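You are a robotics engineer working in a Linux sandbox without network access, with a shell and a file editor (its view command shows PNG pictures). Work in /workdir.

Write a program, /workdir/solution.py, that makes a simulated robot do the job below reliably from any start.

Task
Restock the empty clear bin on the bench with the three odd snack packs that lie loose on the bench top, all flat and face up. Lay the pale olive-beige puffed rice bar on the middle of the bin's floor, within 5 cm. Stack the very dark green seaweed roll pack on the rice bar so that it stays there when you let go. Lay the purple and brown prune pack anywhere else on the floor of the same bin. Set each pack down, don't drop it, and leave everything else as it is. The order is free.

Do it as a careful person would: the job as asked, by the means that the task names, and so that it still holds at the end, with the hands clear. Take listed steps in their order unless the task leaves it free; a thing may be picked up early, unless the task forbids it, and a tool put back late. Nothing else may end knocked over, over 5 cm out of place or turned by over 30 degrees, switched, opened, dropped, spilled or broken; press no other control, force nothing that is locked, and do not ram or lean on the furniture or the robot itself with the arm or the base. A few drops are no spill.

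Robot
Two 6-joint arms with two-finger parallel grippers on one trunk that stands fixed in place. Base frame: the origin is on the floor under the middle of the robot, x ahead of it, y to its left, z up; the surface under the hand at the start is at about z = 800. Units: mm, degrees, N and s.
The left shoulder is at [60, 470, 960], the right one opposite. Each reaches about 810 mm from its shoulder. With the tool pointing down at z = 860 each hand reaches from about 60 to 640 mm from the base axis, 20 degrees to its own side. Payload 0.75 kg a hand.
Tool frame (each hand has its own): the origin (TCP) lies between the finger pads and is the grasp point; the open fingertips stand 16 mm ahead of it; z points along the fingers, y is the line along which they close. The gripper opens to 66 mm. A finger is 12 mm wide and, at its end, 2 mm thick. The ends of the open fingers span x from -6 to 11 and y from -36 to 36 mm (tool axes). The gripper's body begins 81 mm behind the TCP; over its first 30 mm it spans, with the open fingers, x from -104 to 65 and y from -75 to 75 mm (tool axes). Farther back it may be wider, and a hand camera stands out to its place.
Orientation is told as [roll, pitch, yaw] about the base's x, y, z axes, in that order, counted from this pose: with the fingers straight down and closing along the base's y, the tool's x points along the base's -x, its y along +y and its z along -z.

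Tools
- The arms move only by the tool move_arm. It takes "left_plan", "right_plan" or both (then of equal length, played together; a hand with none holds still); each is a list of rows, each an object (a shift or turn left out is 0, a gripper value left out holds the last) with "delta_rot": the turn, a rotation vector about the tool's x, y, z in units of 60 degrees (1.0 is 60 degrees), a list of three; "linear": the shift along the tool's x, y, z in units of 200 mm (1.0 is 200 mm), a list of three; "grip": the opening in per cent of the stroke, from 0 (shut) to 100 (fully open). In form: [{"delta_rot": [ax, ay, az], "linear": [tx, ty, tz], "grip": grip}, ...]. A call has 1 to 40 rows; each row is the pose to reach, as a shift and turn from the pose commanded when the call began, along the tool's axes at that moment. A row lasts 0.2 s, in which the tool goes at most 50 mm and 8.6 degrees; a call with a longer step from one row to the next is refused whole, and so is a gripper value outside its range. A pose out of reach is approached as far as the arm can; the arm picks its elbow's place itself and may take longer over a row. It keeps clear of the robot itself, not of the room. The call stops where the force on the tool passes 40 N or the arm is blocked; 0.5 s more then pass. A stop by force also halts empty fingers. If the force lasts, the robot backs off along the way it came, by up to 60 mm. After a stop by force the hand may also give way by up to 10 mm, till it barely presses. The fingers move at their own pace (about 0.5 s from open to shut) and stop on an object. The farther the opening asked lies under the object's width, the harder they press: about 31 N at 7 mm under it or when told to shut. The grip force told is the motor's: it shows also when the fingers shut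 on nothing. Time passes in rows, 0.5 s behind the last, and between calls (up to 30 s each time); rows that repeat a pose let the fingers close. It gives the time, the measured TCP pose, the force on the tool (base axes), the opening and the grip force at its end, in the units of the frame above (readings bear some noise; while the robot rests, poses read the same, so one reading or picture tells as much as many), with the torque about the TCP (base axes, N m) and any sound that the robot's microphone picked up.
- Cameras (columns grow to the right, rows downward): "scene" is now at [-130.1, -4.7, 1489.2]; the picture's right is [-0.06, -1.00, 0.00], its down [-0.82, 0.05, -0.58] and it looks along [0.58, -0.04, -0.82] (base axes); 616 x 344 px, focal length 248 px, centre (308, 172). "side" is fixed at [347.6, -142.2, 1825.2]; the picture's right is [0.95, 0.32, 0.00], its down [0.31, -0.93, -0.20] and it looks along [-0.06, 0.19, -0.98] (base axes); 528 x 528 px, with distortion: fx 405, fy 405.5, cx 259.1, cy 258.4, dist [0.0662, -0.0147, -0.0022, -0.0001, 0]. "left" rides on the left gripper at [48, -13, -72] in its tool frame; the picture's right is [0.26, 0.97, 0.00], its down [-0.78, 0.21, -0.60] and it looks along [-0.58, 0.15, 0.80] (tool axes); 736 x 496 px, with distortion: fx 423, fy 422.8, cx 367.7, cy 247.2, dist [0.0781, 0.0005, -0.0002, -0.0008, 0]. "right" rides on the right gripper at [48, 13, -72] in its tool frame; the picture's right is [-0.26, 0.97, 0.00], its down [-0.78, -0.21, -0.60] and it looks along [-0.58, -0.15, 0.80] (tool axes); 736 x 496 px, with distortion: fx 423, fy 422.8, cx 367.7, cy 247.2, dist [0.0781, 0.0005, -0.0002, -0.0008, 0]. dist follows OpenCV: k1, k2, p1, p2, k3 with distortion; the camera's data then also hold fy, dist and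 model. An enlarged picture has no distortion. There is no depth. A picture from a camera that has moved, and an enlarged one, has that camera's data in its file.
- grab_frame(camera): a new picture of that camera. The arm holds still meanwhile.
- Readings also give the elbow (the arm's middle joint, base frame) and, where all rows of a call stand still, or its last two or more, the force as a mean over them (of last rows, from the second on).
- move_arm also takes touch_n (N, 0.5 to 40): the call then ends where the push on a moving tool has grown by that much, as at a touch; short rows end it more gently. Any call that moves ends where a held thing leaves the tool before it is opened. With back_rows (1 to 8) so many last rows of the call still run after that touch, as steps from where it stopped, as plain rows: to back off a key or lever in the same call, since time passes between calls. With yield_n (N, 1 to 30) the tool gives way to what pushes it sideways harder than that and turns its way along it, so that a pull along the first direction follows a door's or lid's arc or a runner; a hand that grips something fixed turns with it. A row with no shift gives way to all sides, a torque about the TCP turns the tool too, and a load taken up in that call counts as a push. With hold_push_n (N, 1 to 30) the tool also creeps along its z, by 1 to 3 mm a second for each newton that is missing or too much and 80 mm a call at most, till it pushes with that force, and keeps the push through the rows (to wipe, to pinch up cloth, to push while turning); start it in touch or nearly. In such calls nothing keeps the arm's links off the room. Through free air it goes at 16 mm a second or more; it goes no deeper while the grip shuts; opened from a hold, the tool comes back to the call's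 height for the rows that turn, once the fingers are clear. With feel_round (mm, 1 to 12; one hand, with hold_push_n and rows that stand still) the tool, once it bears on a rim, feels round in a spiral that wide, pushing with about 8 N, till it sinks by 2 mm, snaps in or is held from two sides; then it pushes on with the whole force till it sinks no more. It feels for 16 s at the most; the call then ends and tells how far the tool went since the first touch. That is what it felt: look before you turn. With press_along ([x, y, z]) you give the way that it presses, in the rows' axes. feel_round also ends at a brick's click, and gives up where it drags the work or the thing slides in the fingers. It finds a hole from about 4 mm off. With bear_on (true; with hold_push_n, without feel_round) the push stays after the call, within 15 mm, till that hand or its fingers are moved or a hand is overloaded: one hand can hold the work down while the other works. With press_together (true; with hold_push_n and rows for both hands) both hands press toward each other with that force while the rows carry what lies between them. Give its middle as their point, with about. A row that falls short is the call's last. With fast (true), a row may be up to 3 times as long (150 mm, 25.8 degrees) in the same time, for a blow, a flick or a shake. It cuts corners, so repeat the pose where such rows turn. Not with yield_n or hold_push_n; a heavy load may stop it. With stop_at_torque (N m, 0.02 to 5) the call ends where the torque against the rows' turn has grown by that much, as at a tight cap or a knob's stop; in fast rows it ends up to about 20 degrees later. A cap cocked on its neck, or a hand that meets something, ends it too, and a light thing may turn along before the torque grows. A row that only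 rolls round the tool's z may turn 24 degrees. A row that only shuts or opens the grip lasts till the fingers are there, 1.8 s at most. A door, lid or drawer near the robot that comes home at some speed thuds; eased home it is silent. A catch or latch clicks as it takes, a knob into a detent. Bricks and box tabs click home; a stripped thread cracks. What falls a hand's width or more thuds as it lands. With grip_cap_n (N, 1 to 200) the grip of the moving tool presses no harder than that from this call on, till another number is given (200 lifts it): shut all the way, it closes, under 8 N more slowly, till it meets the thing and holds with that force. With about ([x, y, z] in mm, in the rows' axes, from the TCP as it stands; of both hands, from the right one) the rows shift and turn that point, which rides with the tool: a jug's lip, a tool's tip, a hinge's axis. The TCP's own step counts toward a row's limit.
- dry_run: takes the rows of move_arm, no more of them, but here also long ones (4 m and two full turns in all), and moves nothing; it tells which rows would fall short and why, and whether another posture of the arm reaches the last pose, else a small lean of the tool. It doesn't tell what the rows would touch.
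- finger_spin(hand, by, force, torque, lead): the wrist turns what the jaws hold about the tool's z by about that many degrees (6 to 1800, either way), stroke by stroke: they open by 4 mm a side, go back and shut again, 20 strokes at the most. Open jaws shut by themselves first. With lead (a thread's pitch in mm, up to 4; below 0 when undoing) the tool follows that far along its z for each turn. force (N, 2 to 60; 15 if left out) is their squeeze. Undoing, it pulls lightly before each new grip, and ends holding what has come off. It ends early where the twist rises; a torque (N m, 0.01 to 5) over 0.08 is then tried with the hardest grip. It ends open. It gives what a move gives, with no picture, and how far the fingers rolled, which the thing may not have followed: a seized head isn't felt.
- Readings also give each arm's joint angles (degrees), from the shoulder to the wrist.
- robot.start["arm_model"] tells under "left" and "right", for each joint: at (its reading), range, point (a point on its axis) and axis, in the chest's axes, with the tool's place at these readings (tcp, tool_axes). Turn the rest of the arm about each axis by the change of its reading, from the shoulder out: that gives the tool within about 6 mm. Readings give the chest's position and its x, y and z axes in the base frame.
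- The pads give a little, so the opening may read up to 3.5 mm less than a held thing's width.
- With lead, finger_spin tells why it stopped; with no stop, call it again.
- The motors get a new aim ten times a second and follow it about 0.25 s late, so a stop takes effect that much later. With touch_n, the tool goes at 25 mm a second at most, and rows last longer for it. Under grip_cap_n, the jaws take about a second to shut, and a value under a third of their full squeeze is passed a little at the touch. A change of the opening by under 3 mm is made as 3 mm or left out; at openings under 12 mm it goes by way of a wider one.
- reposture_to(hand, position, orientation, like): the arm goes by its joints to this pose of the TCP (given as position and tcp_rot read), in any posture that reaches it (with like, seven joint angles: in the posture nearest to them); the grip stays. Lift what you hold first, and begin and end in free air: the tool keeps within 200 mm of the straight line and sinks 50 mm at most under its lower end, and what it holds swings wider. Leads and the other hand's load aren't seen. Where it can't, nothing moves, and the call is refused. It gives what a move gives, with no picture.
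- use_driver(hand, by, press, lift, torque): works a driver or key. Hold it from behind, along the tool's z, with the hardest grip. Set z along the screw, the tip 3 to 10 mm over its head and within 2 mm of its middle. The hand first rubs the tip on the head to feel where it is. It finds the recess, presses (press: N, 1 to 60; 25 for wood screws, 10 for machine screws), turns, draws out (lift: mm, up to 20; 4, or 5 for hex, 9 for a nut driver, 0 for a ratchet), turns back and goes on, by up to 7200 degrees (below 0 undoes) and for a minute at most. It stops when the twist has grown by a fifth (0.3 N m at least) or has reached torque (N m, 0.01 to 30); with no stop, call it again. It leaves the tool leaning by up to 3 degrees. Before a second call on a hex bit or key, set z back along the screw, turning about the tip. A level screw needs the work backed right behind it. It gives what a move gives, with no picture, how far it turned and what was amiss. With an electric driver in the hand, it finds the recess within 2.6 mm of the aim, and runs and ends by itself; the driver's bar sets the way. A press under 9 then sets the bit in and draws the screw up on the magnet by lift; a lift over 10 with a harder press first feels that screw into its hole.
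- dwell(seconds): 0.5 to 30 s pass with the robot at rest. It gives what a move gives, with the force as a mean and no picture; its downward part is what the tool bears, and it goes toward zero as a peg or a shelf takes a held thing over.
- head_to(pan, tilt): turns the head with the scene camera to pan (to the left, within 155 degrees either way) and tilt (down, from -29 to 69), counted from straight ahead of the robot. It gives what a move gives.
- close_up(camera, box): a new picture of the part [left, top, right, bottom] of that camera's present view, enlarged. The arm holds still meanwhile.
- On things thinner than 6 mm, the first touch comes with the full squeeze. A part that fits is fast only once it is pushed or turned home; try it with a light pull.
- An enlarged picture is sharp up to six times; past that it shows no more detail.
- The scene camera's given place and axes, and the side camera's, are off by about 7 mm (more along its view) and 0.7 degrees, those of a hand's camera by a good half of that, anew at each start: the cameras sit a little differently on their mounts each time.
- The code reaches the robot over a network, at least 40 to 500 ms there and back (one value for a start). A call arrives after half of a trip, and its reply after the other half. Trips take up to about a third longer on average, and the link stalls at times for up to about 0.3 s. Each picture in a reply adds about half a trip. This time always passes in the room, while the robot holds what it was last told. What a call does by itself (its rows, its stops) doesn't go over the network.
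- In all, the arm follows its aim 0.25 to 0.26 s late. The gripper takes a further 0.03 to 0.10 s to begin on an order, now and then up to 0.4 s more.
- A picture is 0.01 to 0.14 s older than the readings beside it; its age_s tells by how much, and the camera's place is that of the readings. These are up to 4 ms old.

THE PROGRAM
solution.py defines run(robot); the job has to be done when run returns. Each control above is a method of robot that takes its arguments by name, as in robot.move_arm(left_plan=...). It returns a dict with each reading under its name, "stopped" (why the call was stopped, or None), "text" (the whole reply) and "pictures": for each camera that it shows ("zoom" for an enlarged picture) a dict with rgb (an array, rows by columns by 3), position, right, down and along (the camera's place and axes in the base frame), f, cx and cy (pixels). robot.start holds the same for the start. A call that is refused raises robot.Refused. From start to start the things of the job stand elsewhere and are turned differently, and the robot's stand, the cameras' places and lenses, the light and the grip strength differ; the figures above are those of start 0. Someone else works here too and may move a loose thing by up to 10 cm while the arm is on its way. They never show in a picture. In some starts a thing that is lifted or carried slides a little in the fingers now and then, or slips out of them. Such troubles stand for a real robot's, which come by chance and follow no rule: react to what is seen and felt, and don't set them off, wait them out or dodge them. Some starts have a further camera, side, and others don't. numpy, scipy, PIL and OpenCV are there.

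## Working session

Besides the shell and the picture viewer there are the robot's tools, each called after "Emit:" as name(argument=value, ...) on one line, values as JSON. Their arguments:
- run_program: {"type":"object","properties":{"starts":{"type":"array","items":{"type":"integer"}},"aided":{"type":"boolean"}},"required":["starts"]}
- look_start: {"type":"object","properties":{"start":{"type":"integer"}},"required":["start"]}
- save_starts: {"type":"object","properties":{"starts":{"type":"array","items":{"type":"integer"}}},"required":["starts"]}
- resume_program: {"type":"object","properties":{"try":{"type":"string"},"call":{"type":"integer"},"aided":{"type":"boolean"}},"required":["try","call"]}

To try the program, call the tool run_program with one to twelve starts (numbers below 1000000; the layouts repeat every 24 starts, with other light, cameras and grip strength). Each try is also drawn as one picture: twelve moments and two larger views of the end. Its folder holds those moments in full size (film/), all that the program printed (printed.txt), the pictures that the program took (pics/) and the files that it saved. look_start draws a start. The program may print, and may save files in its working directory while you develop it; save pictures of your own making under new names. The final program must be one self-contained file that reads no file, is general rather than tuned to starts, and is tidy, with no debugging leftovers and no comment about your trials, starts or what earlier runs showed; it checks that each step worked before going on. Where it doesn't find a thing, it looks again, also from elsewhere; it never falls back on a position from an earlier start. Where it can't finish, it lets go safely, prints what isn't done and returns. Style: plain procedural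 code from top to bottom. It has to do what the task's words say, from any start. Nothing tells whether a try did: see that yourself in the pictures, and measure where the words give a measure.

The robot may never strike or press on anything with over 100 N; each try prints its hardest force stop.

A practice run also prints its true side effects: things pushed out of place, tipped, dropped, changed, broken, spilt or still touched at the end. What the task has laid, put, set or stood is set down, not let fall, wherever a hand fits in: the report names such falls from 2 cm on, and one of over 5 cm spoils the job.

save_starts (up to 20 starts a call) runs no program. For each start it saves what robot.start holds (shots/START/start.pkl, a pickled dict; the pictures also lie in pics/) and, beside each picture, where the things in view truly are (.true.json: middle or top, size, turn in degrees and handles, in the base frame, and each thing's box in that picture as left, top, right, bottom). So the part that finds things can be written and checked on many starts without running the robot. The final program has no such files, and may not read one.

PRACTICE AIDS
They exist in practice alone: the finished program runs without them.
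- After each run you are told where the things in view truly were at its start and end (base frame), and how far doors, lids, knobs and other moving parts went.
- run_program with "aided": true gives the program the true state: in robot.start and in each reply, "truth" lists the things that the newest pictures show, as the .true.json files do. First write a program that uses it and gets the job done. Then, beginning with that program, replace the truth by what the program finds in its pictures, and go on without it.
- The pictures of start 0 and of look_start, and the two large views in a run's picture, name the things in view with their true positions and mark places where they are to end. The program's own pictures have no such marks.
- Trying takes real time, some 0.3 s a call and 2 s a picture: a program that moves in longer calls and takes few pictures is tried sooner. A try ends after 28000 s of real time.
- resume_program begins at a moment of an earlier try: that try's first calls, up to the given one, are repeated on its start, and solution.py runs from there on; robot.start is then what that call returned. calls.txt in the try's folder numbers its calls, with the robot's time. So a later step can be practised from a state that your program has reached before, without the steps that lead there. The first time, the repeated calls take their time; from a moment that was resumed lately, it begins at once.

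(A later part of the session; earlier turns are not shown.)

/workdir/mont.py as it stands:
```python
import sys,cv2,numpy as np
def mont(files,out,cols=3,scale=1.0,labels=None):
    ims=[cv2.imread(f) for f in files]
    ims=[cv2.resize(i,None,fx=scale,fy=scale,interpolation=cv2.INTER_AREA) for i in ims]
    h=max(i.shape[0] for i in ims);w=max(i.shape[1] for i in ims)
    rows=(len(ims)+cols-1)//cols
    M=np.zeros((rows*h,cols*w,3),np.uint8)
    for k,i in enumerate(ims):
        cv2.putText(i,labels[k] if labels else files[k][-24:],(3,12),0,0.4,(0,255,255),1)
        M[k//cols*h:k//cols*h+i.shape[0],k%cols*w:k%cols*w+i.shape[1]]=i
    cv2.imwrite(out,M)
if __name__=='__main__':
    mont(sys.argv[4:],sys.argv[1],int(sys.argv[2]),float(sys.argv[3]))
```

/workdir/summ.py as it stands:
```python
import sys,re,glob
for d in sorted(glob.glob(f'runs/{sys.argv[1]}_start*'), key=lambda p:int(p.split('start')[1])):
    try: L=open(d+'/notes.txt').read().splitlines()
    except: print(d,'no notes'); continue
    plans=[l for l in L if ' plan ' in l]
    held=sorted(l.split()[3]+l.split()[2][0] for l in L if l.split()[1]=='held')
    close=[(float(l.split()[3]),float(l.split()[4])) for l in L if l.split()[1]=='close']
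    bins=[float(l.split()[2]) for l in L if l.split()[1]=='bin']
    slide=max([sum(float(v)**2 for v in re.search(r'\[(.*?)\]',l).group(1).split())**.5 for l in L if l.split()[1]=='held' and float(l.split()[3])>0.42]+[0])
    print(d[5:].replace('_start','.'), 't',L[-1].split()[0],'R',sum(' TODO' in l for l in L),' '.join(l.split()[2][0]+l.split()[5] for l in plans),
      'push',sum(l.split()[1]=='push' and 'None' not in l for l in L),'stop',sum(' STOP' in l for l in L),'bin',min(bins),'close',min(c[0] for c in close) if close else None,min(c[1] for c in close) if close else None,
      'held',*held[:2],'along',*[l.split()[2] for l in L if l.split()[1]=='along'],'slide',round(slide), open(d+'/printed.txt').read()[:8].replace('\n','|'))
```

Emit:
run_program(starts=[31,55,47,71,48,61,79,65], aided=true)

```text
start 31: the program ran to its end; ended at 800 s after 621 calls; force stops 0; side effects: none; picture: runs/023_start31/film.png
truly, at the start (base frame, mm): puffed rice bar middle [317.0, 325.0, 814.0], turned -27.0 degrees; egg yolk cake bin top [413.0, 115.0, 804.0], turned -77.0 degrees; seaweed roll pack middle [362.0, -144.0, 811.0], turned 129.0 degrees; prune pack middle [373.0, -266.0, 811.0], turned 14.0 degrees; egg yolk cake bin middle [412.0, 115.0, 862.0], turned -77.0 degrees; bayberry sachet middle [615.0, -137.0, 812.0], turned -86.0 degrees; egg cake pack middle [606.0, -238.0, 819.0], turned -93.0 degrees; print key middle [671.0, -11.0, 880.0], slid to -0.0 (shut 0.0, open 2.0); returns tray middle [650.0, -195.0, 815.0], turned -90.0 degrees; tare key middle [671.0, 31.0, 880.0], slid to -0.0 (shut 0.0, open 2.0); cracker key middle [671.0, 73.0, 880.0], slid to -0.0 (shut 0.0, open 2.0); bayberry key middle [671.0, 115.0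, 880.0], slid to -0.0 (shut 0.0, open 2.0); egg cake key middle [671.0, 157.0, 880.0], slid to -0.0 (shut 0.0, open 2.0)
truly, at the end (base frame, mm): puffed rice bar middle [443.0, 109.0, 816.0]; egg yolk cake bin top [413.0, 115.0, 804.0], turned -77.0 degrees; seaweed roll pack middle [349.0, -89.0, 809.0]; prune pack middle [361.0, 98.0, 813.0]; bayberry sachet middle [617.0, 499.0, 880.0], turned 61.0 degrees; bayberry sachet middle [590.0, 388.0, 849.0], turned 173.0 degrees; bayberry sachet middle [639.0, 516.0, 897.0], turned -92.0 degrees; bayberry sachet middle [613.0, 484.0, 846.0], turned -149.0 degrees; bayberry sachet middle [603.0, 383.0, 825.0], turned -91.0 degrees; bayberry sachet middle [652.0, 395.0, 888.0], turned 150.0 degrees; bayberry sachet middle [674.0, 500.0, 905.0], turned -74.0 degrees; bayberry sachet middle [651.0, 501.0, 858.0], turned 82.0 degrees; paper bag middle [640.0, -450.0, 890.0]; bayberry sachet middle [654.0, 383.0, 848.0], turned 100.0 degrees; bayberry sachet middle [694.0, 388.0, 909.0], turned -176.0 degrees; egg yolk cake bin middle [411.0, 115.0, 862.0], turned -77.0 degrees
truly, parts that move: print key slides from 0 (shut) to 2 (open) mm: -0 at the start, -0 to -0 on the way, -0 at the end; tare key slides from 0 (shut) to 2 (open) mm: -0 at the start, -0 to -0 on the way, -0 at the end; cracker key slides from 0 (shut) to 2 (open) mm: -0 at the start, -0 to -0 on the way, -0 at the end; bayberry key slides from 0 (shut) to 2 (open) mm: -0 at the start, -0 to -0 on the way, -0 at the end; egg cake key slides from 0 (shut) to 2 (open) mm: -0 at the start, -0 to -0 on the way, -0 at the end; top middle bench drawer slides from 0 (shut) to 400 (open) mm: 0 at the start, 0 to 0 on the way, 0 at the end; wafer key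 slides from 0 (shut) to 2 (open) mm: -0 at the start, -0 to -0 on the way, -0 at the end; ginger key slides from 0 (shut) to 2 (open) mm: -0 at the start, -0 to -0 on the way, -0 at the end
Not done: the seaweed pack is not seen lying on the rice bar.

start 55: the program ran to its end; ended at 189 s after 160 calls; force stops 0; side effects: none; picture: runs/023_start55/film.png
truly, at the start (base frame, mm): puffed rice bar middle [317.0, 325.0, 814.0], turned -27.0 degrees; egg yolk cake bin top [413.0, 115.0, 804.0], turned -77.0 degrees; seaweed roll pack middle [362.0, -144.0, 811.0], turned 129.0 degrees; prune pack middle [373.0, -266.0, 811.0], turned 14.0 degrees; egg yolk cake bin middle [412.0, 115.0, 862.0], turned -77.0 degrees; ginger key middle [671.0, 199.0, 880.0], slid to -0.0 (shut 0.0, open 2.0); egg cake key middle [671.0, 157.0, 880.0], slid to -0.0 (shut 0.0, open 2.0); wafer key middle [671.0, 241.0, 880.0], slid to -0.0 (shut 0.0, open 2.0); bayberry key middle [671.0, 115.0, 880.0], slid to -0.0 (shut 0.0, open 2.0); bayberry sachet middle [590.0, 388.0, 849.0], turned 173.0 degrees; cracker key middle [671.0, 73.0, 880.0], slid to -0.0 (shut 0.0, open 2.0); bayberry sachet middle [615.0, -137.0, 812.0], turned -86.0 degrees; bayberry sachet middle [603.0, 383.0, 825.0], turned -91.0 degrees; egg cake pack middle [606.0, -238.0, 819.0], turned -93.0 degrees; tare key middle [671.0, 31.0, 880.0], slid to -0.0 (shut 0.0, open 2.0); bayberry sachet middle [652.0, 395.0, 888.0], turned 150.0 degrees
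truly, at the end (base frame, mm): puffed rice bar middle [423.0, 131.0, 816.0]; egg yolk cake bin top [413.0, 115.0, 804.0], turned -77.0 degrees; seaweed roll pack middle [424.0, 119.0, 836.0]; prune pack middle [351.0, 99.0, 813.0]; bayberry sachet middle [617.0, 499.0, 880.0], turned 61.0 degrees; bayberry sachet middle [590.0, 388.0, 849.0], turned 173.0 degrees; bayberry sachet middle [639.0, 516.0, 897.0], turned -92.0 degrees; bayberry sachet middle [613.0, 484.0, 846.0], turned -149.0 degrees; bayberry sachet middle [603.0, 383.0, 825.0], turned -91.0 degrees; bayberry sachet middle [652.0, 395.0, 888.0], turned 150.0 degrees; bayberry sachet middle [674.0, 500.0, 905.0], turned -74.0 degrees; bayberry sachet middle [651.0, 501.0, 858.0], turned 82.0 degrees; bayberry sachet middle [620.0, 502.0, 813.0], turned 68.0 degrees; paper bag middle [640.0, -450.0, 890.0]; bayberry sachet middle [654.0, 383.0, 848.0], turned 100.0 degrees; bayberry sachet middle [637.0, 401.0, 814.0], turned -144.0 degrees
truly, parts that move: ginger key slides from 0 (shut) to 2 (open) mm: -0 at the start, -0 to -0 on the way, -0 at the end; egg cake key slides from 0 (shut) to 2 (open) mm: -0 at the start, -0 to -0 on the way, -0 at the end; wafer key slides from 0 (shut) to 2 (open) mm: -0 at the start, -0 to -0 on the way, -0 at the end; bayberry key slides from 0 (shut) to 2 (open) mm: -0 at the start, -0 to -0 on the way, -0 at the end; cracker key slides from 0 (shut) to 2 (open) mm: -0 at the start, -0 to -0 on the way, -0 at the end; tare key slides from 0 (shut) to 2 (open) mm: -0 at the start, -0 to -0 on the way, -0 at the end; print key slides from 0 (shut) to 2 (open) mm: -0 at the start, -0 to -0 on the way, -0 at the end; top middle bench drawer slides from 0 (shut)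 to 400 (open) mm: 0 at the start, 0 to 0 on the way, 0 at the end
Done: the three packs lie in the bin as asked.

start 47: the program ran to its end; ended at 379 s after 263 calls; force stops 0; side effects: none; picture: runs/023_start47/film.png
truly, at the start (base frame, mm): puffed rice bar middle [293.0, 360.0, 814.0], turned 70.0 degrees; egg yolk cake bin top [394.0, 114.0, 804.0], turned -93.0 degrees; seaweed roll pack middle [432.0, -130.0, 811.0], turned 37.0 degrees; prune pack middle [277.0, -291.0, 811.0], turned 114.0 degrees; egg yolk cake bin middle [393.0, 114.0, 862.0], turned -93.0 degrees; bayberry sachet middle [565.0, -137.0, 812.0], turned -86.0 degrees; egg cake pack middle [556.0, -238.0, 819.0], turned -93.0 degrees; print key middle [621.0, -11.0, 880.0], slid to -0.0 (shut 0.0, open 2.0); returns tray middle [600.0, -195.0, 815.0], turned -90.0 degrees; tare key middle [621.0, 31.0, 880.0], slid to -0.0 (shut 0.0, open 2.0); egg cake key middle [621.0, 157.0, 880.0], slid to -0.0 (shut 0.0, open 2.0); cracker key middle [621.0, 73.0, 880.0], slid to -0.0 (shut 0.0, open 2.0); ginger key middle [621.0, 199.0, 880.0], slid to -0.0 (shut 0.0, open 2.0); bayberry key middle [621.0, 115.0, 880.0], slid to -0.0 (shut 0.0, open 2.0); wafer key middle [621.0, 241.0, 880.0], slid to -0.0 (shut 0.0, open 2.0); soda cracker pack middle [645.0, -240.0, 816.0], turned -88.0 degrees
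truly, at the end (base frame, mm): puffed rice bar middle [409.0, 129.0, 816.0]; egg yolk cake bin top [394.0, 114.0, 804.0], turned -93.0 degrees; seaweed roll pack middle [411.0, 123.0, 837.0]; prune pack middle [308.0, 128.0, 813.0]; bayberry sachet middle [567.0, 499.0, 880.0], turned 61.0 degrees; bayberry sachet middle [540.0, 388.0, 849.0], turned 173.0 degrees; bayberry sachet middle [589.0, 516.0, 897.0], turned -92.0 degrees; bayberry sachet middle [563.0, 484.0, 846.0], turned -149.0 degrees; bayberry sachet middle [602.0, 395.0, 888.0], turned 150.0 degrees; bayberry sachet middle [553.0, 383.0, 825.0], turned -91.0 degrees; bayberry sachet middle [624.0, 500.0, 905.0], turned -74.0 degrees; bayberry sachet middle [601.0, 501.0, 858.0], turned 82.0 degrees; paper bag middle [590.0, -450.0, 890.0]; bayberry sachet middle [570.0, 502.0, 813.0], turned 68.0 degrees; bayberry sachet middle [604.0, 383.0, 848.0], turned 100.0 degrees; bayberry sachet middle [644.0, 388.0, 909.0], turned -176.0 degrees
truly, parts that move: print key slides from 0 (shut) to 2 (open) mm: -0 at the start, -0 to -0 on the way, -0 at the end; tare key slides from 0 (shut) to 2 (open) mm: -0 at the start, -0 to -0 on the way, -0 at the end; egg cake key slides from 0 (shut) to 2 (open) mm: -0 at the start, -0 to -0 on the way, -0 at the end; cracker key slides from 0 (shut) to 2 (open) mm: -0 at the start, -0 to -0 on the way, -0 at the end; ginger key slides from 0 (shut) to 2 (open) mm: -0 at the start, -0 to -0 on the way, -0 at the end; bayberry key slides from 0 (shut) to 2 (open) mm: -0 at the start, -0 to -0 on the way, -0 at the end; wafer key slides from 0 (shut) to 2 (open) mm: -0 at the start, -0 to -0 on the way, -0 at the end; top middle bench drawer slides from 0 (shut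) to 400 (open) mm: 0 at the start, 0 to 0 on the way, 0 at the end
Done: the three packs lie in the bin as asked.

start 71: the program ran to its end; ended at 379 s after 231 calls; force stops 0; side effects: none; picture: runs/023_start71/film.png
truly, at the start (base frame, mm): puffed rice bar middle [293.0, 360.0, 814.0], turned 70.0 degrees; egg yolk cake bin top [394.0, 114.0, 804.0], turned -93.0 degrees; seaweed roll pack middle [432.0, -130.0, 811.0], turned 37.0 degrees; prune pack middle [277.0, -291.0, 811.0], turned 114.0 degrees; egg yolk cake bin middle [393.0, 114.0, 862.0], turned -93.0 degrees; egg cake pack middle [556.0, -238.0, 819.0], turned -93.0 degrees; bayberry sachet middle [565.0, -137.0, 812.0], turned -86.0 degrees; returns tray middle [600.0, -195.0, 815.0], turned -90.0 degrees; print key middle [621.0, -11.0, 880.0], slid to -0.0 (shut 0.0, open 2.0); tare key middle [621.0, 31.0, 880.0], slid to -0.0 (shut 0.0, open 2.0); bayberry key middle [621.0, 115.0, 880.0], slid to -0.0 (shut 0.0, open 2.0); cracker key middle [621.0, 73.0, 880.0], slid to -0.0 (shut 0.0, open 2.0); egg cake key middle [621.0, 157.0, 880.0], slid to -0.0 (shut 0.0, open 2.0); ginger key middle [621.0, 199.0, 880.0], slid to -0.0 (shut 0.0, open 2.0); soda cracker pack middle [645.0, -240.0, 816.0], turned -88.0 degrees; wafer key middle [621.0, 241.0, 880.0], slid to -0.0 (shut 0.0, open 2.0)
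truly, at the end (base frame, mm): puffed rice bar middle [371.0, 134.0, 816.0]; egg yolk cake bin top [394.0, 114.0, 804.0], turned -93.0 degrees; seaweed roll pack middle [383.0, 148.0, 833.0]; prune pack middle [309.0, 112.0, 813.0]; bayberry sachet middle [567.0, 499.0, 880.0], turned 61.0 degrees; bayberry sachet middle [540.0, 388.0, 849.0], turned 173.0 degrees; bayberry sachet middle [589.0, 516.0, 897.0], turned -92.0 degrees; bayberry sachet middle [563.0, 484.0, 846.0], turned -149.0 degrees; bayberry sachet middle [602.0, 396.0, 888.0], turned 150.0 degrees; bayberry sachet middle [553.0, 383.0, 825.0], turned -91.0 degrees; bayberry sachet middle [624.0, 500.0, 905.0], turned -74.0 degrees; bayberry sachet middle [601.0, 501.0, 858.0], turned 82.0 degrees; paper bag middle [590.0, -450.0, 890.0]; bayberry sachet middle [569.0, 502.0, 813.0], turned 68.0 degrees; bayberry sachet middle [604.0, 383.0, 848.0], turned 100.0 degrees; bayberry sachet middle [644.0, 388.0, 909.0], turned -176.0 degrees
truly, parts that move: print key slides from 0 (shut) to 2 (open) mm: -0 at the start, -0 to -0 on the way, -0 at the end; tare key slides from 0 (shut) to 2 (open) mm: -0 at the start, -0 to -0 on the way, -0 at the end; bayberry key slides from 0 (shut) to 2 (open) mm: -0 at the start, -0 to -0 on the way, -0 at the end; cracker key slides from 0 (shut) to 2 (open) mm: -0 at the start, -0 to -0 on the way, -0 at the end; egg cake key slides from 0 (shut) to 2 (open) mm: -0 at the start, -0 to -0 on the way, -0 at the end; ginger key slides from 0 (shut) to 2 (open) mm: -0 at the start, -0 to -0 on the way, -0 at the end; wafer key slides from 0 (shut) to 2 (open) mm: -0 at the start, -0 to -0 on the way, -0 at the end; top middle bench drawer slides from 0 (shut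) to 400 (open) mm: 0 at the start, 0 to 0 on the way, 0 at the end
Done: the three packs lie in the bin as asked.

start 48: the program ran to its end; ended at 274 s after 176 calls; force stops 0; side effects: none; picture: runs/023_start48/film.png
truly, at the start (base frame, mm): puffed rice bar middle [439.0, 302.0, 814.0], turned -67.0 degrees; egg yolk cake bin top [412.0, 51.0, 804.0], turned -63.0 degrees; seaweed roll pack middle [457.0, -312.0, 811.0], turned -68.0 degrees; prune pack middle [301.0, -298.0, 811.0], turned -107.0 degrees; egg yolk cake bin middle [411.0, 50.0, 862.0], turned -63.0 degrees; egg cake pack middle [606.0, -288.0, 819.0], turned -93.0 degrees; bayberry sachet middle [615.0, -187.0, 812.0], turned -86.0 degrees; returns tray middle [650.0, -245.0, 815.0], turned -90.0 degrees; print key middle [671.0, -61.0, 880.0], slid to -0.0 (shut 0.0, open 2.0); egg cake key middle [671.0, 107.0, 880.0], slid to -0.0 (shut 0.0, open 2.0); ginger key middle [671.0, 149.0, 880.0], slid to -0.0 (shut 0.0, open 2.0); bayberry key middle [671.0, 65.0, 880.0], slid to -0.0 (shut 0.0, open 2.0); wafer key middle [671.0, 191.0, 880.0], slid to -0.0 (shut 0.0, open 2.0); cracker key middle [671.0, 23.0, 880.0], slid to -0.0 (shut 0.0, open 2.0); tare key middle [671.0, -19.0, 880.0], slid to -0.0 (shut 0.0, open 2.0); soda cracker pack middle [695.0, -290.0, 816.0], turned -88.0 degrees
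truly, at the end (base frame, mm): puffed rice bar middle [397.0, 39.0, 816.0]; egg yolk cake bin top [412.0, 51.0, 804.0], turned -63.0 degrees; seaweed roll pack middle [397.0, 44.0, 836.0]; prune pack middle [468.0, 96.0, 813.0]; bayberry sachet middle [617.0, 449.0, 880.0], turned 61.0 degrees; bayberry sachet middle [639.0, 466.0, 897.0], turned -92.0 degrees; bayberry sachet middle [613.0, 434.0, 846.0], turned -149.0 degrees; bayberry sachet middle [590.0, 338.0, 849.0], turned 173.0 degrees; bayberry sachet middle [674.0, 450.0, 905.0], turned -74.0 degrees; bayberry sachet middle [620.0, 452.0, 813.0], turned 68.0 degrees; bayberry sachet middle [603.0, 333.0, 825.0], turned -91.0 degrees; paper bag middle [640.0, -500.0, 890.0]; bayberry sachet middle [652.0, 345.0, 888.0], turned 150.0 degrees; bayberry sachet middle [637.0, 351.0, 814.0], turned -144.0 degrees; bayberry sachet middle [707.0, 467.0, 905.0], turned 88.0 degrees; bayberry sachet middle [654.0, 333.0, 848.0], turned 100.0 degrees
truly, parts that move: print key slides from 0 (shut) to 2 (open) mm: -0 at the start, -0 to -0 on the way, -0 at the end; egg cake key slides from 0 (shut) to 2 (open) mm: -0 at the start, -0 to -0 on the way, -0 at the end; ginger key slides from 0 (shut) to 2 (open) mm: -0 at the start, -0 to -0 on the way, -0 at the end; bayberry key slides from 0 (shut) to 2 (open) mm: -0 at the start, -0 to -0 on the way, -0 at the end; wafer key slides from 0 (shut) to 2 (open) mm: -0 at the start, -0 to -0 on the way, -0 at the end; cracker key slides from 0 (shut) to 2 (open) mm: -0 at the start, -0 to -0 on the way, -0 at the end; tare key slides from 0 (shut) to 2 (open) mm: -0 at the start, -0 to -0 on the way, -0 at the end; top middle bench drawer slides from 0 (shut) to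 400 (open) mm: 0 at the start, 0 to 0 on the way, 0 at the end
Done: the three packs lie in the bin as asked.

start 61: the program ran to its end; ended at 202 s after 162 calls; force stops 0; side effects: none; picture: runs/023_start61/film.png
truly, at the start (base frame, mm): puffed rice bar middle [512.0, 241.0, 814.0], turned 7.0 degrees; egg yolk cake bin top [419.0, 68.0, 804.0], turned 85.0 degrees; seaweed roll pack middle [480.0, -207.0, 811.0], turned -73.0 degrees; prune pack middle [348.0, -184.0, 811.0], turned -136.0 degrees; egg yolk cake bin middle [421.0, 68.0, 862.0], turned 85.0 degrees; bayberry key middle [671.0, 115.0, 880.0], slid to -0.0 (shut 0.0, open 2.0); cracker key middle [671.0, 73.0, 880.0], slid to -0.0 (shut 0.0, open 2.0); egg cake key middle [671.0, 157.0, 880.0], slid to -0.0 (shut 0.0, open 2.0); tare key middle [671.0, 31.0, 880.0], slid to -0.0 (shut 0.0, open 2.0); ginger key middle [671.0, 199.0, 880.0], slid to -0.0 (shut 0.0, open 2.0); print key middle [671.0, -11.0, 880.0], slid to -0.0 (shut 0.0, open 2.0); wafer key middle [671.0, 241.0, 880.0], slid to -0.0 (shut 0.0, open 2.0); bayberry sachet middle [590.0, 388.0, 849.0], turned 173.0 degrees; bayberry sachet middle [615.0, -137.0, 812.0], turned -86.0 degrees; bayberry sachet middle [603.0, 383.0, 825.0], turned -91.0 degrees; egg cake pack middle [606.0, -238.0, 819.0], turned -93.0 degrees
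truly, at the end (base frame, mm): puffed rice bar middle [440.0, 77.0, 816.0]; egg yolk cake bin top [419.0, 68.0, 804.0], turned 85.0 degrees; seaweed roll pack middle [440.0, 67.0, 836.0]; prune pack middle [334.0, 97.0, 813.0]; bayberry sachet middle [617.0, 499.0, 880.0], turned 61.0 degrees; bayberry sachet middle [590.0, 388.0, 849.0], turned 173.0 degrees; bayberry sachet middle [639.0, 516.0, 897.0], turned -92.0 degrees; bayberry sachet middle [613.0, 484.0, 846.0], turned -149.0 degrees; bayberry sachet middle [603.0, 383.0, 825.0], turned -91.0 degrees; bayberry sachet middle [652.0, 395.0, 888.0], turned 150.0 degrees; paper bag middle [640.0, -450.0, 890.0]; bayberry sachet middle [674.0, 500.0, 905.0], turned -74.0 degrees; bayberry sachet middle [651.0, 501.0, 858.0], turned 82.0 degrees; bayberry sachet middle [620.0, 502.0, 813.0], turned 68.0 degrees; bayberry sachet middle [654.0, 383.0, 848.0], turned 100.0 degrees; bayberry sachet middle [637.0, 401.0, 814.0], turned -144.0 degrees
truly, parts that move: bayberry key slides from 0 (shut) to 2 (open) mm: -0 at the start, -0 to -0 on the way, -0 at the end; cracker key slides from 0 (shut) to 2 (open) mm: -0 at the start, -0 to -0 on the way, -0 at the end; egg cake key slides from 0 (shut) to 2 (open) mm: -0 at the start, -0 to -0 on the way, -0 at the end; tare key slides from 0 (shut) to 2 (open) mm: -0 at the start, -0 to -0 on the way, -0 at the end; ginger key slides from 0 (shut) to 2 (open) mm: -0 at the start, -0 to -0 on the way, -0 at the end; print key slides from 0 (shut) to 2 (open) mm: -0 at the start, -0 to -0 on the way, -0 at the end; wafer key slides from 0 (shut) to 2 (open) mm: -0 at the start, -0 to -0 on the way, -0 at the end; top middle bench drawer slides from 0 (shut) to 400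 (open) mm: 0 at the start, 0 to 0 on the way, 0 at the end
Done: the three packs lie in the bin as asked.

start 79: the program ran to its end; ended at 203 s after 185 calls; force stops 0; side effects: none; picture: runs/023_start79/film.png
truly, at the start (base frame, mm): puffed rice bar middle [317.0, 325.0, 814.0], turned -27.0 degrees; egg yolk cake bin top [413.0, 115.0, 804.0], turned -77.0 degrees; seaweed roll pack middle [362.0, -144.0, 811.0], turned 129.0 degrees; prune pack middle [373.0, -266.0, 811.0], turned 14.0 degrees; egg yolk cake bin middle [412.0, 115.0, 862.0], turned -77.0 degrees; egg cake key middle [671.0, 157.0, 880.0], slid to -0.0 (shut 0.0, open 2.0); ginger key middle [671.0, 199.0, 880.0], slid to -0.0 (shut 0.0, open 2.0); bayberry key middle [671.0, 115.0, 880.0], slid to -0.0 (shut 0.0, open 2.0); wafer key middle [671.0, 241.0, 880.0], slid to -0.0 (shut 0.0, open 2.0); bayberry sachet middle [590.0, 388.0, 849.0], turned 173.0 degrees; cracker key middle [671.0, 73.0, 880.0], slid to -0.0 (shut 0.0, open 2.0); tare key middle [671.0, 31.0, 880.0], slid to -0.0 (shut 0.0, open 2.0); bayberry sachet middle [603.0, 383.0, 825.0], turned -91.0 degrees; bayberry sachet middle [615.0, -137.0, 812.0], turned -86.0 degrees; egg cake pack middle [606.0, -238.0, 819.0], turned -93.0 degrees; print key middle [671.0, -11.0, 880.0], slid to -0.0 (shut 0.0, open 2.0)
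truly, at the end (base frame, mm): puffed rice bar middle [444.0, 108.0, 815.0]; egg yolk cake bin top [413.0, 115.0, 804.0], turned -77.0 degrees; seaweed roll pack middle [448.0, 109.0, 836.0]; prune pack middle [365.0, 101.0, 813.0]; bayberry sachet middle [617.0, 499.0, 880.0], turned 61.0 degrees; bayberry sachet middle [590.0, 388.0, 849.0], turned 173.0 degrees; bayberry sachet middle [639.0, 516.0, 897.0], turned -92.0 degrees; bayberry sachet middle [613.0, 484.0, 846.0], turned -149.0 degrees; bayberry sachet middle [603.0, 383.0, 825.0], turned -91.0 degrees; bayberry sachet middle [652.0, 395.0, 888.0], turned 150.0 degrees; bayberry sachet middle [674.0, 500.0, 905.0], turned -74.0 degrees; bayberry sachet middle [651.0, 501.0, 858.0], turned 82.0 degrees; paper bag middle [640.0, -450.0, 890.0]; bayberry sachet middle [654.0, 383.0, 848.0], turned 100.0 degrees; bayberry sachet middle [694.0, 388.0, 909.0], turned -176.0 degrees; egg yolk cake bin middle [412.0, 115.0, 862.0], turned -77.0 degrees
truly, parts that move: egg cake key slides from 0 (shut) to 2 (open) mm: -0 at the start, -0 to -0 on the way, -0 at the end; ginger key slides from 0 (shut) to 2 (open) mm: -0 at the start, -0 to -0 on the way, -0 at the end; bayberry key slides from 0 (shut) to 2 (open) mm: -0 at the start, -0 to -0 on the way, -0 at the end; wafer key slides from 0 (shut) to 2 (open) mm: -0 at the start, -0 to -0 on the way, -0 at the end; cracker key slides from 0 (shut) to 2 (open) mm: -0 at the start, -0 to -0 on the way, -0 at the end; tare key slides from 0 (shut) to 2 (open) mm: -0 at the start, -0 to -0 on the way, -0 at the end; print key slides from 0 (shut) to 2 (open) mm: -0 at the start, -0 to -0 on the way, -0 at the end; top middle bench drawer slides from 0 (shut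) to 400 (open) mm: 0 at the start, 0 to 0 on the way, 0 at the end
Done: the three packs lie in the bin as asked.

start 65: the program ran to its end; ended at 270 s after 195 calls; force stops 0; side effects: none; picture: runs/023_start65/film.png
truly, at the start (base frame, mm): puffed rice bar middle [386.0, 235.0, 814.0], turned -59.0 degrees; egg yolk cake bin top [450.0, 50.0, 804.0], turned -90.0 degrees; seaweed roll pack middle [464.0, -261.0, 811.0], turned 99.0 degrees; prune pack middle [351.0, -246.0, 811.0], turned 17.0 degrees; egg yolk cake bin middle [449.0, 50.0, 862.0], turned -90.0 degrees; bayberry key middle [671.0, 115.0, 880.0], slid to -0.0 (shut 0.0, open 2.0); cracker key middle [671.0, 73.0, 880.0], slid to -0.0 (shut 0.0, open 2.0); egg cake key middle [671.0, 157.0, 880.0], slid to -0.0 (shut 0.0, open 2.0); tare key middle [671.0, 31.0, 880.0], slid to -0.0 (shut 0.0, open 2.0); ginger key middle [671.0, 199.0, 880.0], slid to -0.0 (shut 0.0, open 2.0); print key middle [671.0, -11.0, 880.0], slid to -0.0 (shut 0.0, open 2.0); wafer key middle [671.0, 241.0, 880.0], slid to -0.0 (shut 0.0, open 2.0); egg cake pack middle [606.0, -238.0, 819.0], turned -93.0 degrees; bayberry sachet middle [615.0, -137.0, 812.0], turned -86.0 degrees; bayberry sachet middle [590.0, 388.0, 849.0], turned 173.0 degrees; returns tray middle [650.0, -195.0, 815.0], turned -90.0 degrees
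truly, at the end (base frame, mm): puffed rice bar middle [463.0, 74.0, 816.0]; egg yolk cake bin top [450.0, 50.0, 804.0], turned -90.0 degrees; seaweed roll pack middle [474.0, 59.0, 835.0]; prune pack middle [367.0, 52.0, 813.0]; bayberry sachet middle [617.0, 499.0, 880.0], turned 61.0 degrees; bayberry sachet middle [590.0, 388.0, 849.0], turned 173.0 degrees; bayberry sachet middle [639.0, 516.0, 897.0], turned -92.0 degrees; bayberry sachet middle [613.0, 484.0, 846.0], turned -149.0 degrees; bayberry sachet middle [603.0, 383.0, 825.0], turned -91.0 degrees; bayberry sachet middle [652.0, 395.0, 888.0], turned 150.0 degrees; bayberry sachet middle [674.0, 500.0, 905.0], turned -74.0 degrees; paper bag middle [640.0, -450.0, 890.0]; bayberry sachet middle [651.0, 501.0, 858.0], turned 82.0 degrees; bayberry sachet middle [654.0, 383.0, 848.0], turned 100.0 degrees; bayberry sachet middle [694.0, 388.0, 909.0], turned -176.0 degrees; bayberry sachet middle [707.0, 517.0, 905.0], turned 88.0 degrees
truly, parts that move: bayberry key slides from 0 (shut) to 2 (open) mm: -0 at the start, -0 to -0 on the way, -0 at the end; cracker key slides from 0 (shut) to 2 (open) mm: -0 at the start, -0 to -0 on the way, -0 at the end; egg cake key slides from 0 (shut) to 2 (open) mm: -0 at the start, -0 to -0 on the way, -0 at the end; tare key slides from 0 (shut) to 2 (open) mm: -0 at the start, -0 to -0 on the way, -0 at the end; ginger key slides from 0 (shut) to 2 (open) mm: -0 at the start, -0 to -0 on the way, -0 at the end; print key slides from 0 (shut) to 2 (open) mm: -0 at the start, -0 to -0 on the way, -0 at the end; wafer key slides from 0 (shut) to 2 (open) mm: -0 at the start, -0 to -0 on the way, -0 at the end; top middle bench drawer slides from 0 (shut) to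 400 (open) mm: 0 at the start, 0 to 0 on the way, 0 at the end
Done: the three packs lie in the bin as asked.
```

```bash
cd /workdir; python summ.py 023; python ends.py 023; grep -vE " (scene|slant|bin|close|TODO) " runs/023_start31/notes.txt | sed -n '18,$p' | sed -e "s/'prune'.*//" | cut -c1-150 | head -60
```

```text
023.31 t 796 R 17 r0.07 p0.27 s0.61 s0.25 s0.62 s0.44 s0.62 s0.32 s0.62 s0.22 s0.37 s0.61 s0.24 s0.62 s0.25 s0.51 push 8 stop 0 bin 1.0 close 0.33 0.77 held 0.44s 0.44s along slide 15 Not done
023.47 t 373 R 6 r0.03 p0.32 p0.1 s0.26 s0.04 push 0 stop 0 bin 0.94 close 0.36 0.78 held 0.64s 0.64s along slide 6 Done: th
023.48 t 268 R 4 r0.05 p0.12 s0.04 push 0 stop 1 bin 0.94 close 0.33 0.77 held 0.44p 0.52p along slide 6 Done: th
023.55 t 186 R 4 r0.07 p0.38 s0.12 push 0 stop 0 bin 0.96 close 0.36 0.86 held 0.64s 0.65p along slide 7 Done: th
023.61 t 198 R 4 r0.68 p0.22 s0.17 push 1 stop 0 bin 0.94 close 0.32 0.88 held 0.50s 0.51s along slide 4 Done: th
023.65 t 266 R 5 r0.56 r0.07 p0.17 s0.07 push 1 stop 0 bin 0.97 close 0.2 0.24 held 0.55s 0.55s along slide 6 Done: th
023.71 t 373 R 5 r0.04 p0.19 p0.19 s0.07 s0.06 s0.06 push 0 stop 0 bin 0.92 close 0.29 0.74 held 0.37p 0.38s along slide 5 Done: th
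023.79 t 200 R 5 r0.07 r0.16 p0.27 s0.13 push 0 stop 0 bin 0.96 close 0.29 0.06 held 0.66s 0.69s along slide 5 Done: th
023.47 t373 est [-6. -3.] tilt 9 dyaw -51 mid 20 | true [-6. -2.] z 837 mid 21
023.48 t268 est [ 1. -5.] tilt 6 dyaw 82 mid 21 | true [ 4. -3.] z 836 mid 19
023.55 t186 est [-13.   3.] tilt 3 dyaw -41 mid 16 | true [-12.   2.] z 836 mid 19
023.61 t198 est [-9. -2.] tilt 9 dyaw -18 mid 21 | true [-10.  -3.] z 836 mid 23
023.65 t266 est [-18.  -6.] tilt 3 dyaw -28 mid 28 | true [-17.  -7.] z 835 mid 27
023.71 t281 est [ -1. -38.] tilt 15 dyaw -37 mid 26 | true [  1. -47.] z 822 mid 32
023.71 t373 est [10. -5.] tilt 7 dyaw -56 mid 30 | true [ 13. -13.] z 833 mid 30
023.79 t200 est [-1. -4.] tilt 2 dyaw 33 mid 26 | true [ 0. -4.] z 836 mid 32
122 down [-0.7 0.3 2.2 -0.1 0.3 -0. ] [3.7, 8.1, 2.1] T(361, 97, 822)
132 packs {'seaweed': ([ 348., -136., 811., 131., 6.]), 
132 plan seaweed bench risk 0.61 0.62 0.0 ('right', 0, 180) [-130. -225.] 0 312
149 drift right [16.8 -6.9 0.4 -0.6 0. ]
154 at grasp [-0.9 1.1 -0.8 -0.1 -0. 0. ] [6.1, 7.0, 4.8]
158 shut 35.8 0.6 [-0.5 -1.2 -0.6 -0.1 0. 0.1]
164 held seaweed 0.79 [-2. -1. 4.] 0.5 T(359, -147, 953) inhand [ 3. -2. 8.] est [-1. -1. 10.] #33
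166 held seaweed 0.78 [-2. -1. 4.] 1.3 T(340, -129, 958) inhand [ 3. -2. 8.] est [-1. -1. 10.] #34
171 held seaweed 0.75 [-2. -1. 4.] 0.7 T(341, -128, 861) inhand [ 2. -2. 7.] est [-1. -1. 10.] #36
175 down [ 0.1 -0.9 -2. 0.1 0.1 -0.3] [0.0, -2.2, 4.1] T(340, -131, 812)
184 packs {'seaweed': ([ 324., -123., 811., 131., 4.]), 
184 plan seaweed stack risk 0.25 0.26 0.2 ('left', 30, 180) [ 23. -11.] 20 312
184 push ((0.036378798455919015), 'right', 0, 270, -45, 5)
197 drift right [20.4 -6.5 -2.5 -1.7 0. ]
219 packs {'seaweed': ([352., -98., 811., 129., 5.]), 
219 plan seaweed bench risk 0.62 0.63 0.02 ('right', -10, 180) [-130. -225.] -10 312
236 drift right [18.2 -7.3 -3.8 -0.2 0. ]
245 at grasp [ 1.1 1.5 1.9 0.6 0.1 -0.1] [-1.8, -2.9, 6.6]
248 shut 38.4 0.0 [-1.1 -0.7 -0.5 -0.4 -0.2 0.2]
254 held seaweed 0.45 [-4. -3. 14.] 0.3 T(362, -110, 950) inhand [ 4. -4. 11.] est [-3. -5. 23.] #52
257 held seaweed 0.44 [-4. -3. 14.] 0.8 T(343, -129, 955) inhand [ 4. -4. 12.] est [-3. -5. 23.] #53
262 held seaweed 0.44 [-4. -3. 14.] 0.1 T(345, -128, 864) inhand [ 3. -3. 12.] est [-3. -5. 23.] #55
266 down [-0.4 0.3 -1.6 -0.3 -0.2 0.3] [2.8, 4.5, 2.6] T(342, -129, 816)
275 packs {'seaweed': ([ 328., -117., 811., 129., 5.]), 
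275 plan seaweed stack risk 0.44 0.45 0.39 ('left', 30, 180) [ 23. -11.] 20 312
275 push ((0.08425035869862652), 'right', 0, 180, 68, 18)
290 drift right [22.7 -3.6 -0.2 -0.5 0. ]
310 packs {'seaweed': ([317., -94., 811., 116., 4.]), 
310 plan seaweed bench risk 0.62 0.64 0.02 ('right', 30, 0) [-130. -225.] 30 132
330 drift right [ 11.9 -13.8 -4. 0.5 0. ]
340 at grasp [-1.2 1.3 0.8 -0.3 0.3 0. ] [-12.1, -9.6, 6.8]
350 shut 38.4 0.0 [ 4.1 0.7 -0.2 -0.2 0.1 -0.1]
356 held seaweed 0.66 [ 3. 0. -0.] 0.4 T(332, -104, 956) inhand [-2. -2. 7.] est [ 7. -0. 6.] #71
359 held seaweed 0.59 [ 3. 0. -0.] 0.8 T(332, -132, 972) inhand [-1. -2. 7.] est [ 7. -0. 6.] #72
365 held seaweed 0.54 [ 4. 0. -1.] 0.7 T(339, -130, 856) inhand [ 1. -3. 8.] est [ 8. -0. 6.] #74
368 down [-0.6 0.3 -1.4 0.1 0.2 -0.2] [-0.5, -2.6, 5.1] T(334, -131, 810)
380 packs {'seaweed': ([ 319., -122., 811., 133., 2.]), 
380 plan seaweed stack risk 0.32 0.33 0.27 ('left', 30, 180) [ 23. -11.] 20 312
380 push ((0.09690429979974251), 'right', 10, 0, -68, -18)
397 drift right [ 20.5 -14.2 2.8 -0.1 0. ]
421 packs {'seaweed': ([300., -98., 811., 130., 2.]), 
421 plan seaweed bench risk 0.62 0.64 0.02 ('right', 30, 0) [-130. -225.] 30 132
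445 drift right [ 12.2 -14.8 -4. 1. 0. ]
452 at grasp [ 3.2 -0.5 0.3 -0.6 -0.3 -0.3] [16.3, 3.6, 4.6]
457 shut 38.4 0.0 [-9.3 3.7 0. 0.6 -0.1 0.7]
463 held seaweed 0.68 [-2. 0. 5.] 0.5 T(302, -107, 956) inhand [-4. -2. 7.] est [-2. 2. 13.] #90
465 held seaweed 0.64 [-2. 0. 5.] 0.8 T(339, -137, 972) inhand [-4. -3. 7.] est [-2. 2. 13.] #91
471 held seaweed 0.68 [-1. 0. 4.] 0.0 T(345, -135, 858) inhand [-2. -4. 7.] est [-1. 2. 13.] #93
474 down [-1. -0.8 0.5 0.2 0.1 0.1] [0.2, -0.3, 5.3] T(343, -138, 812)
486 packs {'seaweed': ([ 327., -129., 811., 132., 2.]), 
486 plan seaweed stack risk 0.22 0.23 0.17 ('left', 30, 180) [ 23. -11.] 20 312
486 push ((0.10399149565612209), 'right', 30, 360, 68, 18)
503 drift right [ 12.7 -14.1 -4. 1.8 0. ]
528 packs {'seaweed': ([ 344., -153., 811., 139., 3.]), 
528 plan seaweed stack risk 0.37 0.4 0.32 ('left', 40, 180) [ 23. -11.] 40 358
528 push ((0.16657322201464114), 'right', 0, 270, -45, 5)
543 drift right [20.5 -8.6 -1.3 0.2 0. ]
565 packs {'seaweed': ([ 371., -128., 811., 138., 3.]), 
565 plan seaweed bench risk 0.61 0.62 0.0 ('right', 0, 180) [-130. -225.] 0 312
581 drift right [19.7 -7.2 -2.5 0.2 0. ]
```

```bash
cd /workdir && for s in 71 65; do echo == $s; awk '/plan seaweed/{f=1} f' runs/023_start$s/notes.txt | grep -vE " (slant|bin|TODO|scene prune) " | sed -e "s/'prune'.*'rice/'rice/" | cut -c1-140; done
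```

```text
== 71
204 plan seaweed stack risk 0.07 0.1 0.02 ('right', 20, 0) [11. 21.] 30 58
218 close rice 0.29 0.92 0.37 [ 8.2 4.2 -1.6 0.5 -1.5] #36
227 close seaweed 0.59 0.98 0.65 [-5.9 -3.8 10.9 0.9 2.2] #37
230 close seaweed 0.55 0.96 0.75 [-0.7 6.2 -2.9 -0.5 1.2] #38
236 close seaweed 0.53 0.98 0.75 [-0.8 3.2 -0.9 -0.1 -1. ] #39
236 drift right [ 3.8 -1.4 0.3 0.9 0. ]
240 at grasp [-0.9 -0.1 -0.3 -0.2 -0. -0.2] [-9.0, -9.5, 3.3]
244 shut 38.1 0.6 [-0.1 1.9 -0.1 0.1 0. 0.4]
251 held seaweed 0.69 [-2. 0. 5.] 0.7 T(431, -128, 949) inhand [ 5. -3. 9.] est [-1. -0. 12.] #40
256 held seaweed 0.60 [ 3. 1. -1.] 0.3 T(390, 108, 965) inhand [ 5. -4. 8.] est [4. 1. 6.] #41
256 scene rice 0.59 1.00 1.00 dz -0 [395.8 135.6 818. 105.2 2.2] T(401, 135, 816) #43
264 held seaweed 0.60 [ 2. 1. -1.] 1.0 T(400, 127, 884) inhand [ 5. -4. 7.] est [3. 1. 6.] #44
269 down [-0.4 -1.2 -9.8 0.2 -0.1 -0.1] [8.3, 13.4, 2.9] T(403, 129, 836)
281 scene seaweed 0.46 0.88 1.00 dz -2 [410.9 139.4 815. 62.4 14.8] T(413, 139, 822) #46
281 scene rice 0.52 1.00 0.57 dz 4 [364.2 131.9 818. 98.9 1.7] T(367, 131, 817) #48
281 packs {'seaweed': ([402., 137., 826., 62., 15.]), 'rice': ([364., 132., 818., 99., 2.])} #49
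281 plan seaweed stack risk 0.06 0.09 0.03 ('left', 20, 0) [-20. 16.] 20 42
296 close seaweed 0.42 0.93 0.59 [ 0.2 -9.9 -1.8 -2.1 2.9] #50
300 close seaweed 0.40 0.85 0.81 [ 1.5 6.9 -7.2 -0.8 -1.7] #51
304 close seaweed 0.33 0.74 0.90 [ 0.3 5.5 -2.6 -1.4 2.9] #52
304 drift left [ 5.2 2.1 -4. -4.3 0. ]
314 at grasp [-0.6 1.6 -1.3 -0. 0.2 0.1] [-9.7, 11.8, 2.3]
323 shut 36.9 0.6 [ 0.6 -0.4 -0.7 0. -0. 0.1]
330 held seaweed 0.50 [0. 0. 2.] 1.0 T(415, 153, 953) inhand [-11. -1. 12.] est [ 2. -1. 7.] #53
334 held seaweed 0.38 [1. 0. 2.] 0.9 T(381, 143, 957) inhand [-11. -1. 13.] est [ 3. -1. 7.] #54
339 scene rice 0.56 1.00 0.87 dz 1 [366.1 134. 818. 93. 1.4] T(370, 134, 817) #57
339 packs {'rice': ([366., 134., 818., 93., 1.])} #58
346 plan seaweed stack risk 0.06 0.08 0.03 ('left', 20, 0) [-18. 18.] 20 42
352 held seaweed 0.64 [ 1. 0. -0.] 1.2 T(381, 145, 970) inhand [-10. -1. 13.] est [ 3. -1. 7.] #59
357 held seaweed 0.68 [ 1. 0. -0.] 0.8 T(383, 142, 885) inhand [-10. -2. 13.] est [ 3. -1. 7.] #60
362 down [ 0.5 0.7 -0.7 0.1 0. 0.1] [2.5, -1.0, 4.3] T(384, 145, 839)
373 scene seaweed 0.57 0.84 1.00 dz 6 [386.1 148. 815. 36.7 6.8] T(383, 148, 833) #62
373 scene rice 0.38 1.00 0.51 dz 1 [366.2 134.1 818. 92.8 2.6] T(371, 134, 816) #64
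373 packs {'seaweed': ([370., 144., 836., 37., 7.]), 'rice': ([366., 134., 818., 93., 3.])} #65
== 65
193 plan seaweed stack risk 0.07 0.08 0.03 ('right', 30, 180) [ 8. 26.] 30 74
204 close rice 0.20 0.24 0.72 [46.2 29. 3.2 -0.7 -0.6] #37
215 close seaweed 0.52 0.98 0.79 [13.4 -7.9 7.8 -4.4 -5.4] #38
218 close seaweed 0.45 1.00 0.72 [-1.9 7.1 2.2 0.6 -1.9] #39
221 close seaweed 0.36 0.85 0.78 [ 0. -0.6 0.6 -0.1 -0.2] #40
221 drift right [ 24.8 -10.9 4. -1.8 0. ]
229 at grasp [ 0.8 1.5 3.4 0.6 0.3 -0.2] [5.5, 8.4, 5.3]
233 shut 38.1 0.6 [-0.5 -1.6 -0.3 -0.4 0. 0.3]
238 held seaweed 0.68 [ 1. -0. 2.] 0.6 T(463, -264, 942) inhand [18. -5. 10.] est [ 3. -1. 12.] #41
245 held seaweed 0.55 [ 2. -0. 1.] 0.7 T(456, 39, 970) inhand [12. 2. 2.] est [ 4. -1. 12.] #42
245 scene rice 0.56 1.00 1.00 dz 4 [449.1 74.4 818. 102.6 1.7] T(463, 75, 816) #44
252 held seaweed 0.55 [ 5. 1. -2.] 0.3 T(469, 52, 888) inhand [12. 0. 3.] est [ 7. -0. 8.] #45
256 down [-0.3 1.5 0.2 0.3 0.2 -0. ] [-12.6, -14.7, 1.8] T(472, 57, 848)
266 scene seaweed 0.54 0.87 1.00 dz 11 [ 478.4 60.7 815. -105.2 3. ] T(474, 59, 835) #47
266 scene rice 0.42 1.00 0.53 dz 0 [448.9 74.6 818. 102.8 1.2] T(463, 74, 816) #49
266 packs {'seaweed': ([ 459., 59., 837., -105., 3.]), 'rice': ([449., 75., 818., 103., 1.])} #50
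```

```bash
cd /workdir && python mont.py my/a.png 2 0.7 runs/023_start71/n036.jpg runs/023_start65/n037.jpg; grep -h -A1 "plan seaweed stack" runs/02[23]_start*/notes.txt | grep "close rice" | cut -c1-70 | awk '{print $4,$5,$6}' | tr '\n' ';'
```

```text
0.26 0.94 0.26;0.17 0.16 0.72;0.21 0.91 0.32;0.18 1.00 0.29;0.17 1.00 0.28;0.37 1.00 0.41;0.55 0.90 0.74;0.46 0.97 0.56;0.37 0.96 0.38;0.45 0.98 0.60;0.57 0.89 0.65;0.38 0.91 0.47;0.61 0.91 0.82;0.60 0.94 0.76;0.19 0.22 0.68;0.06 0.15 0.40;0.17 0.06 0.69;0.46 1.00 0.54;0.51 1.00 0.51;0.41 1.00 0.43;0.52 0.97 0.59;0.37 0.96 0.41;0.32 1.00 0.35;0.20 0.24 0.72;0.29 0.92 0.37;0.40 1.00 0.40;
```

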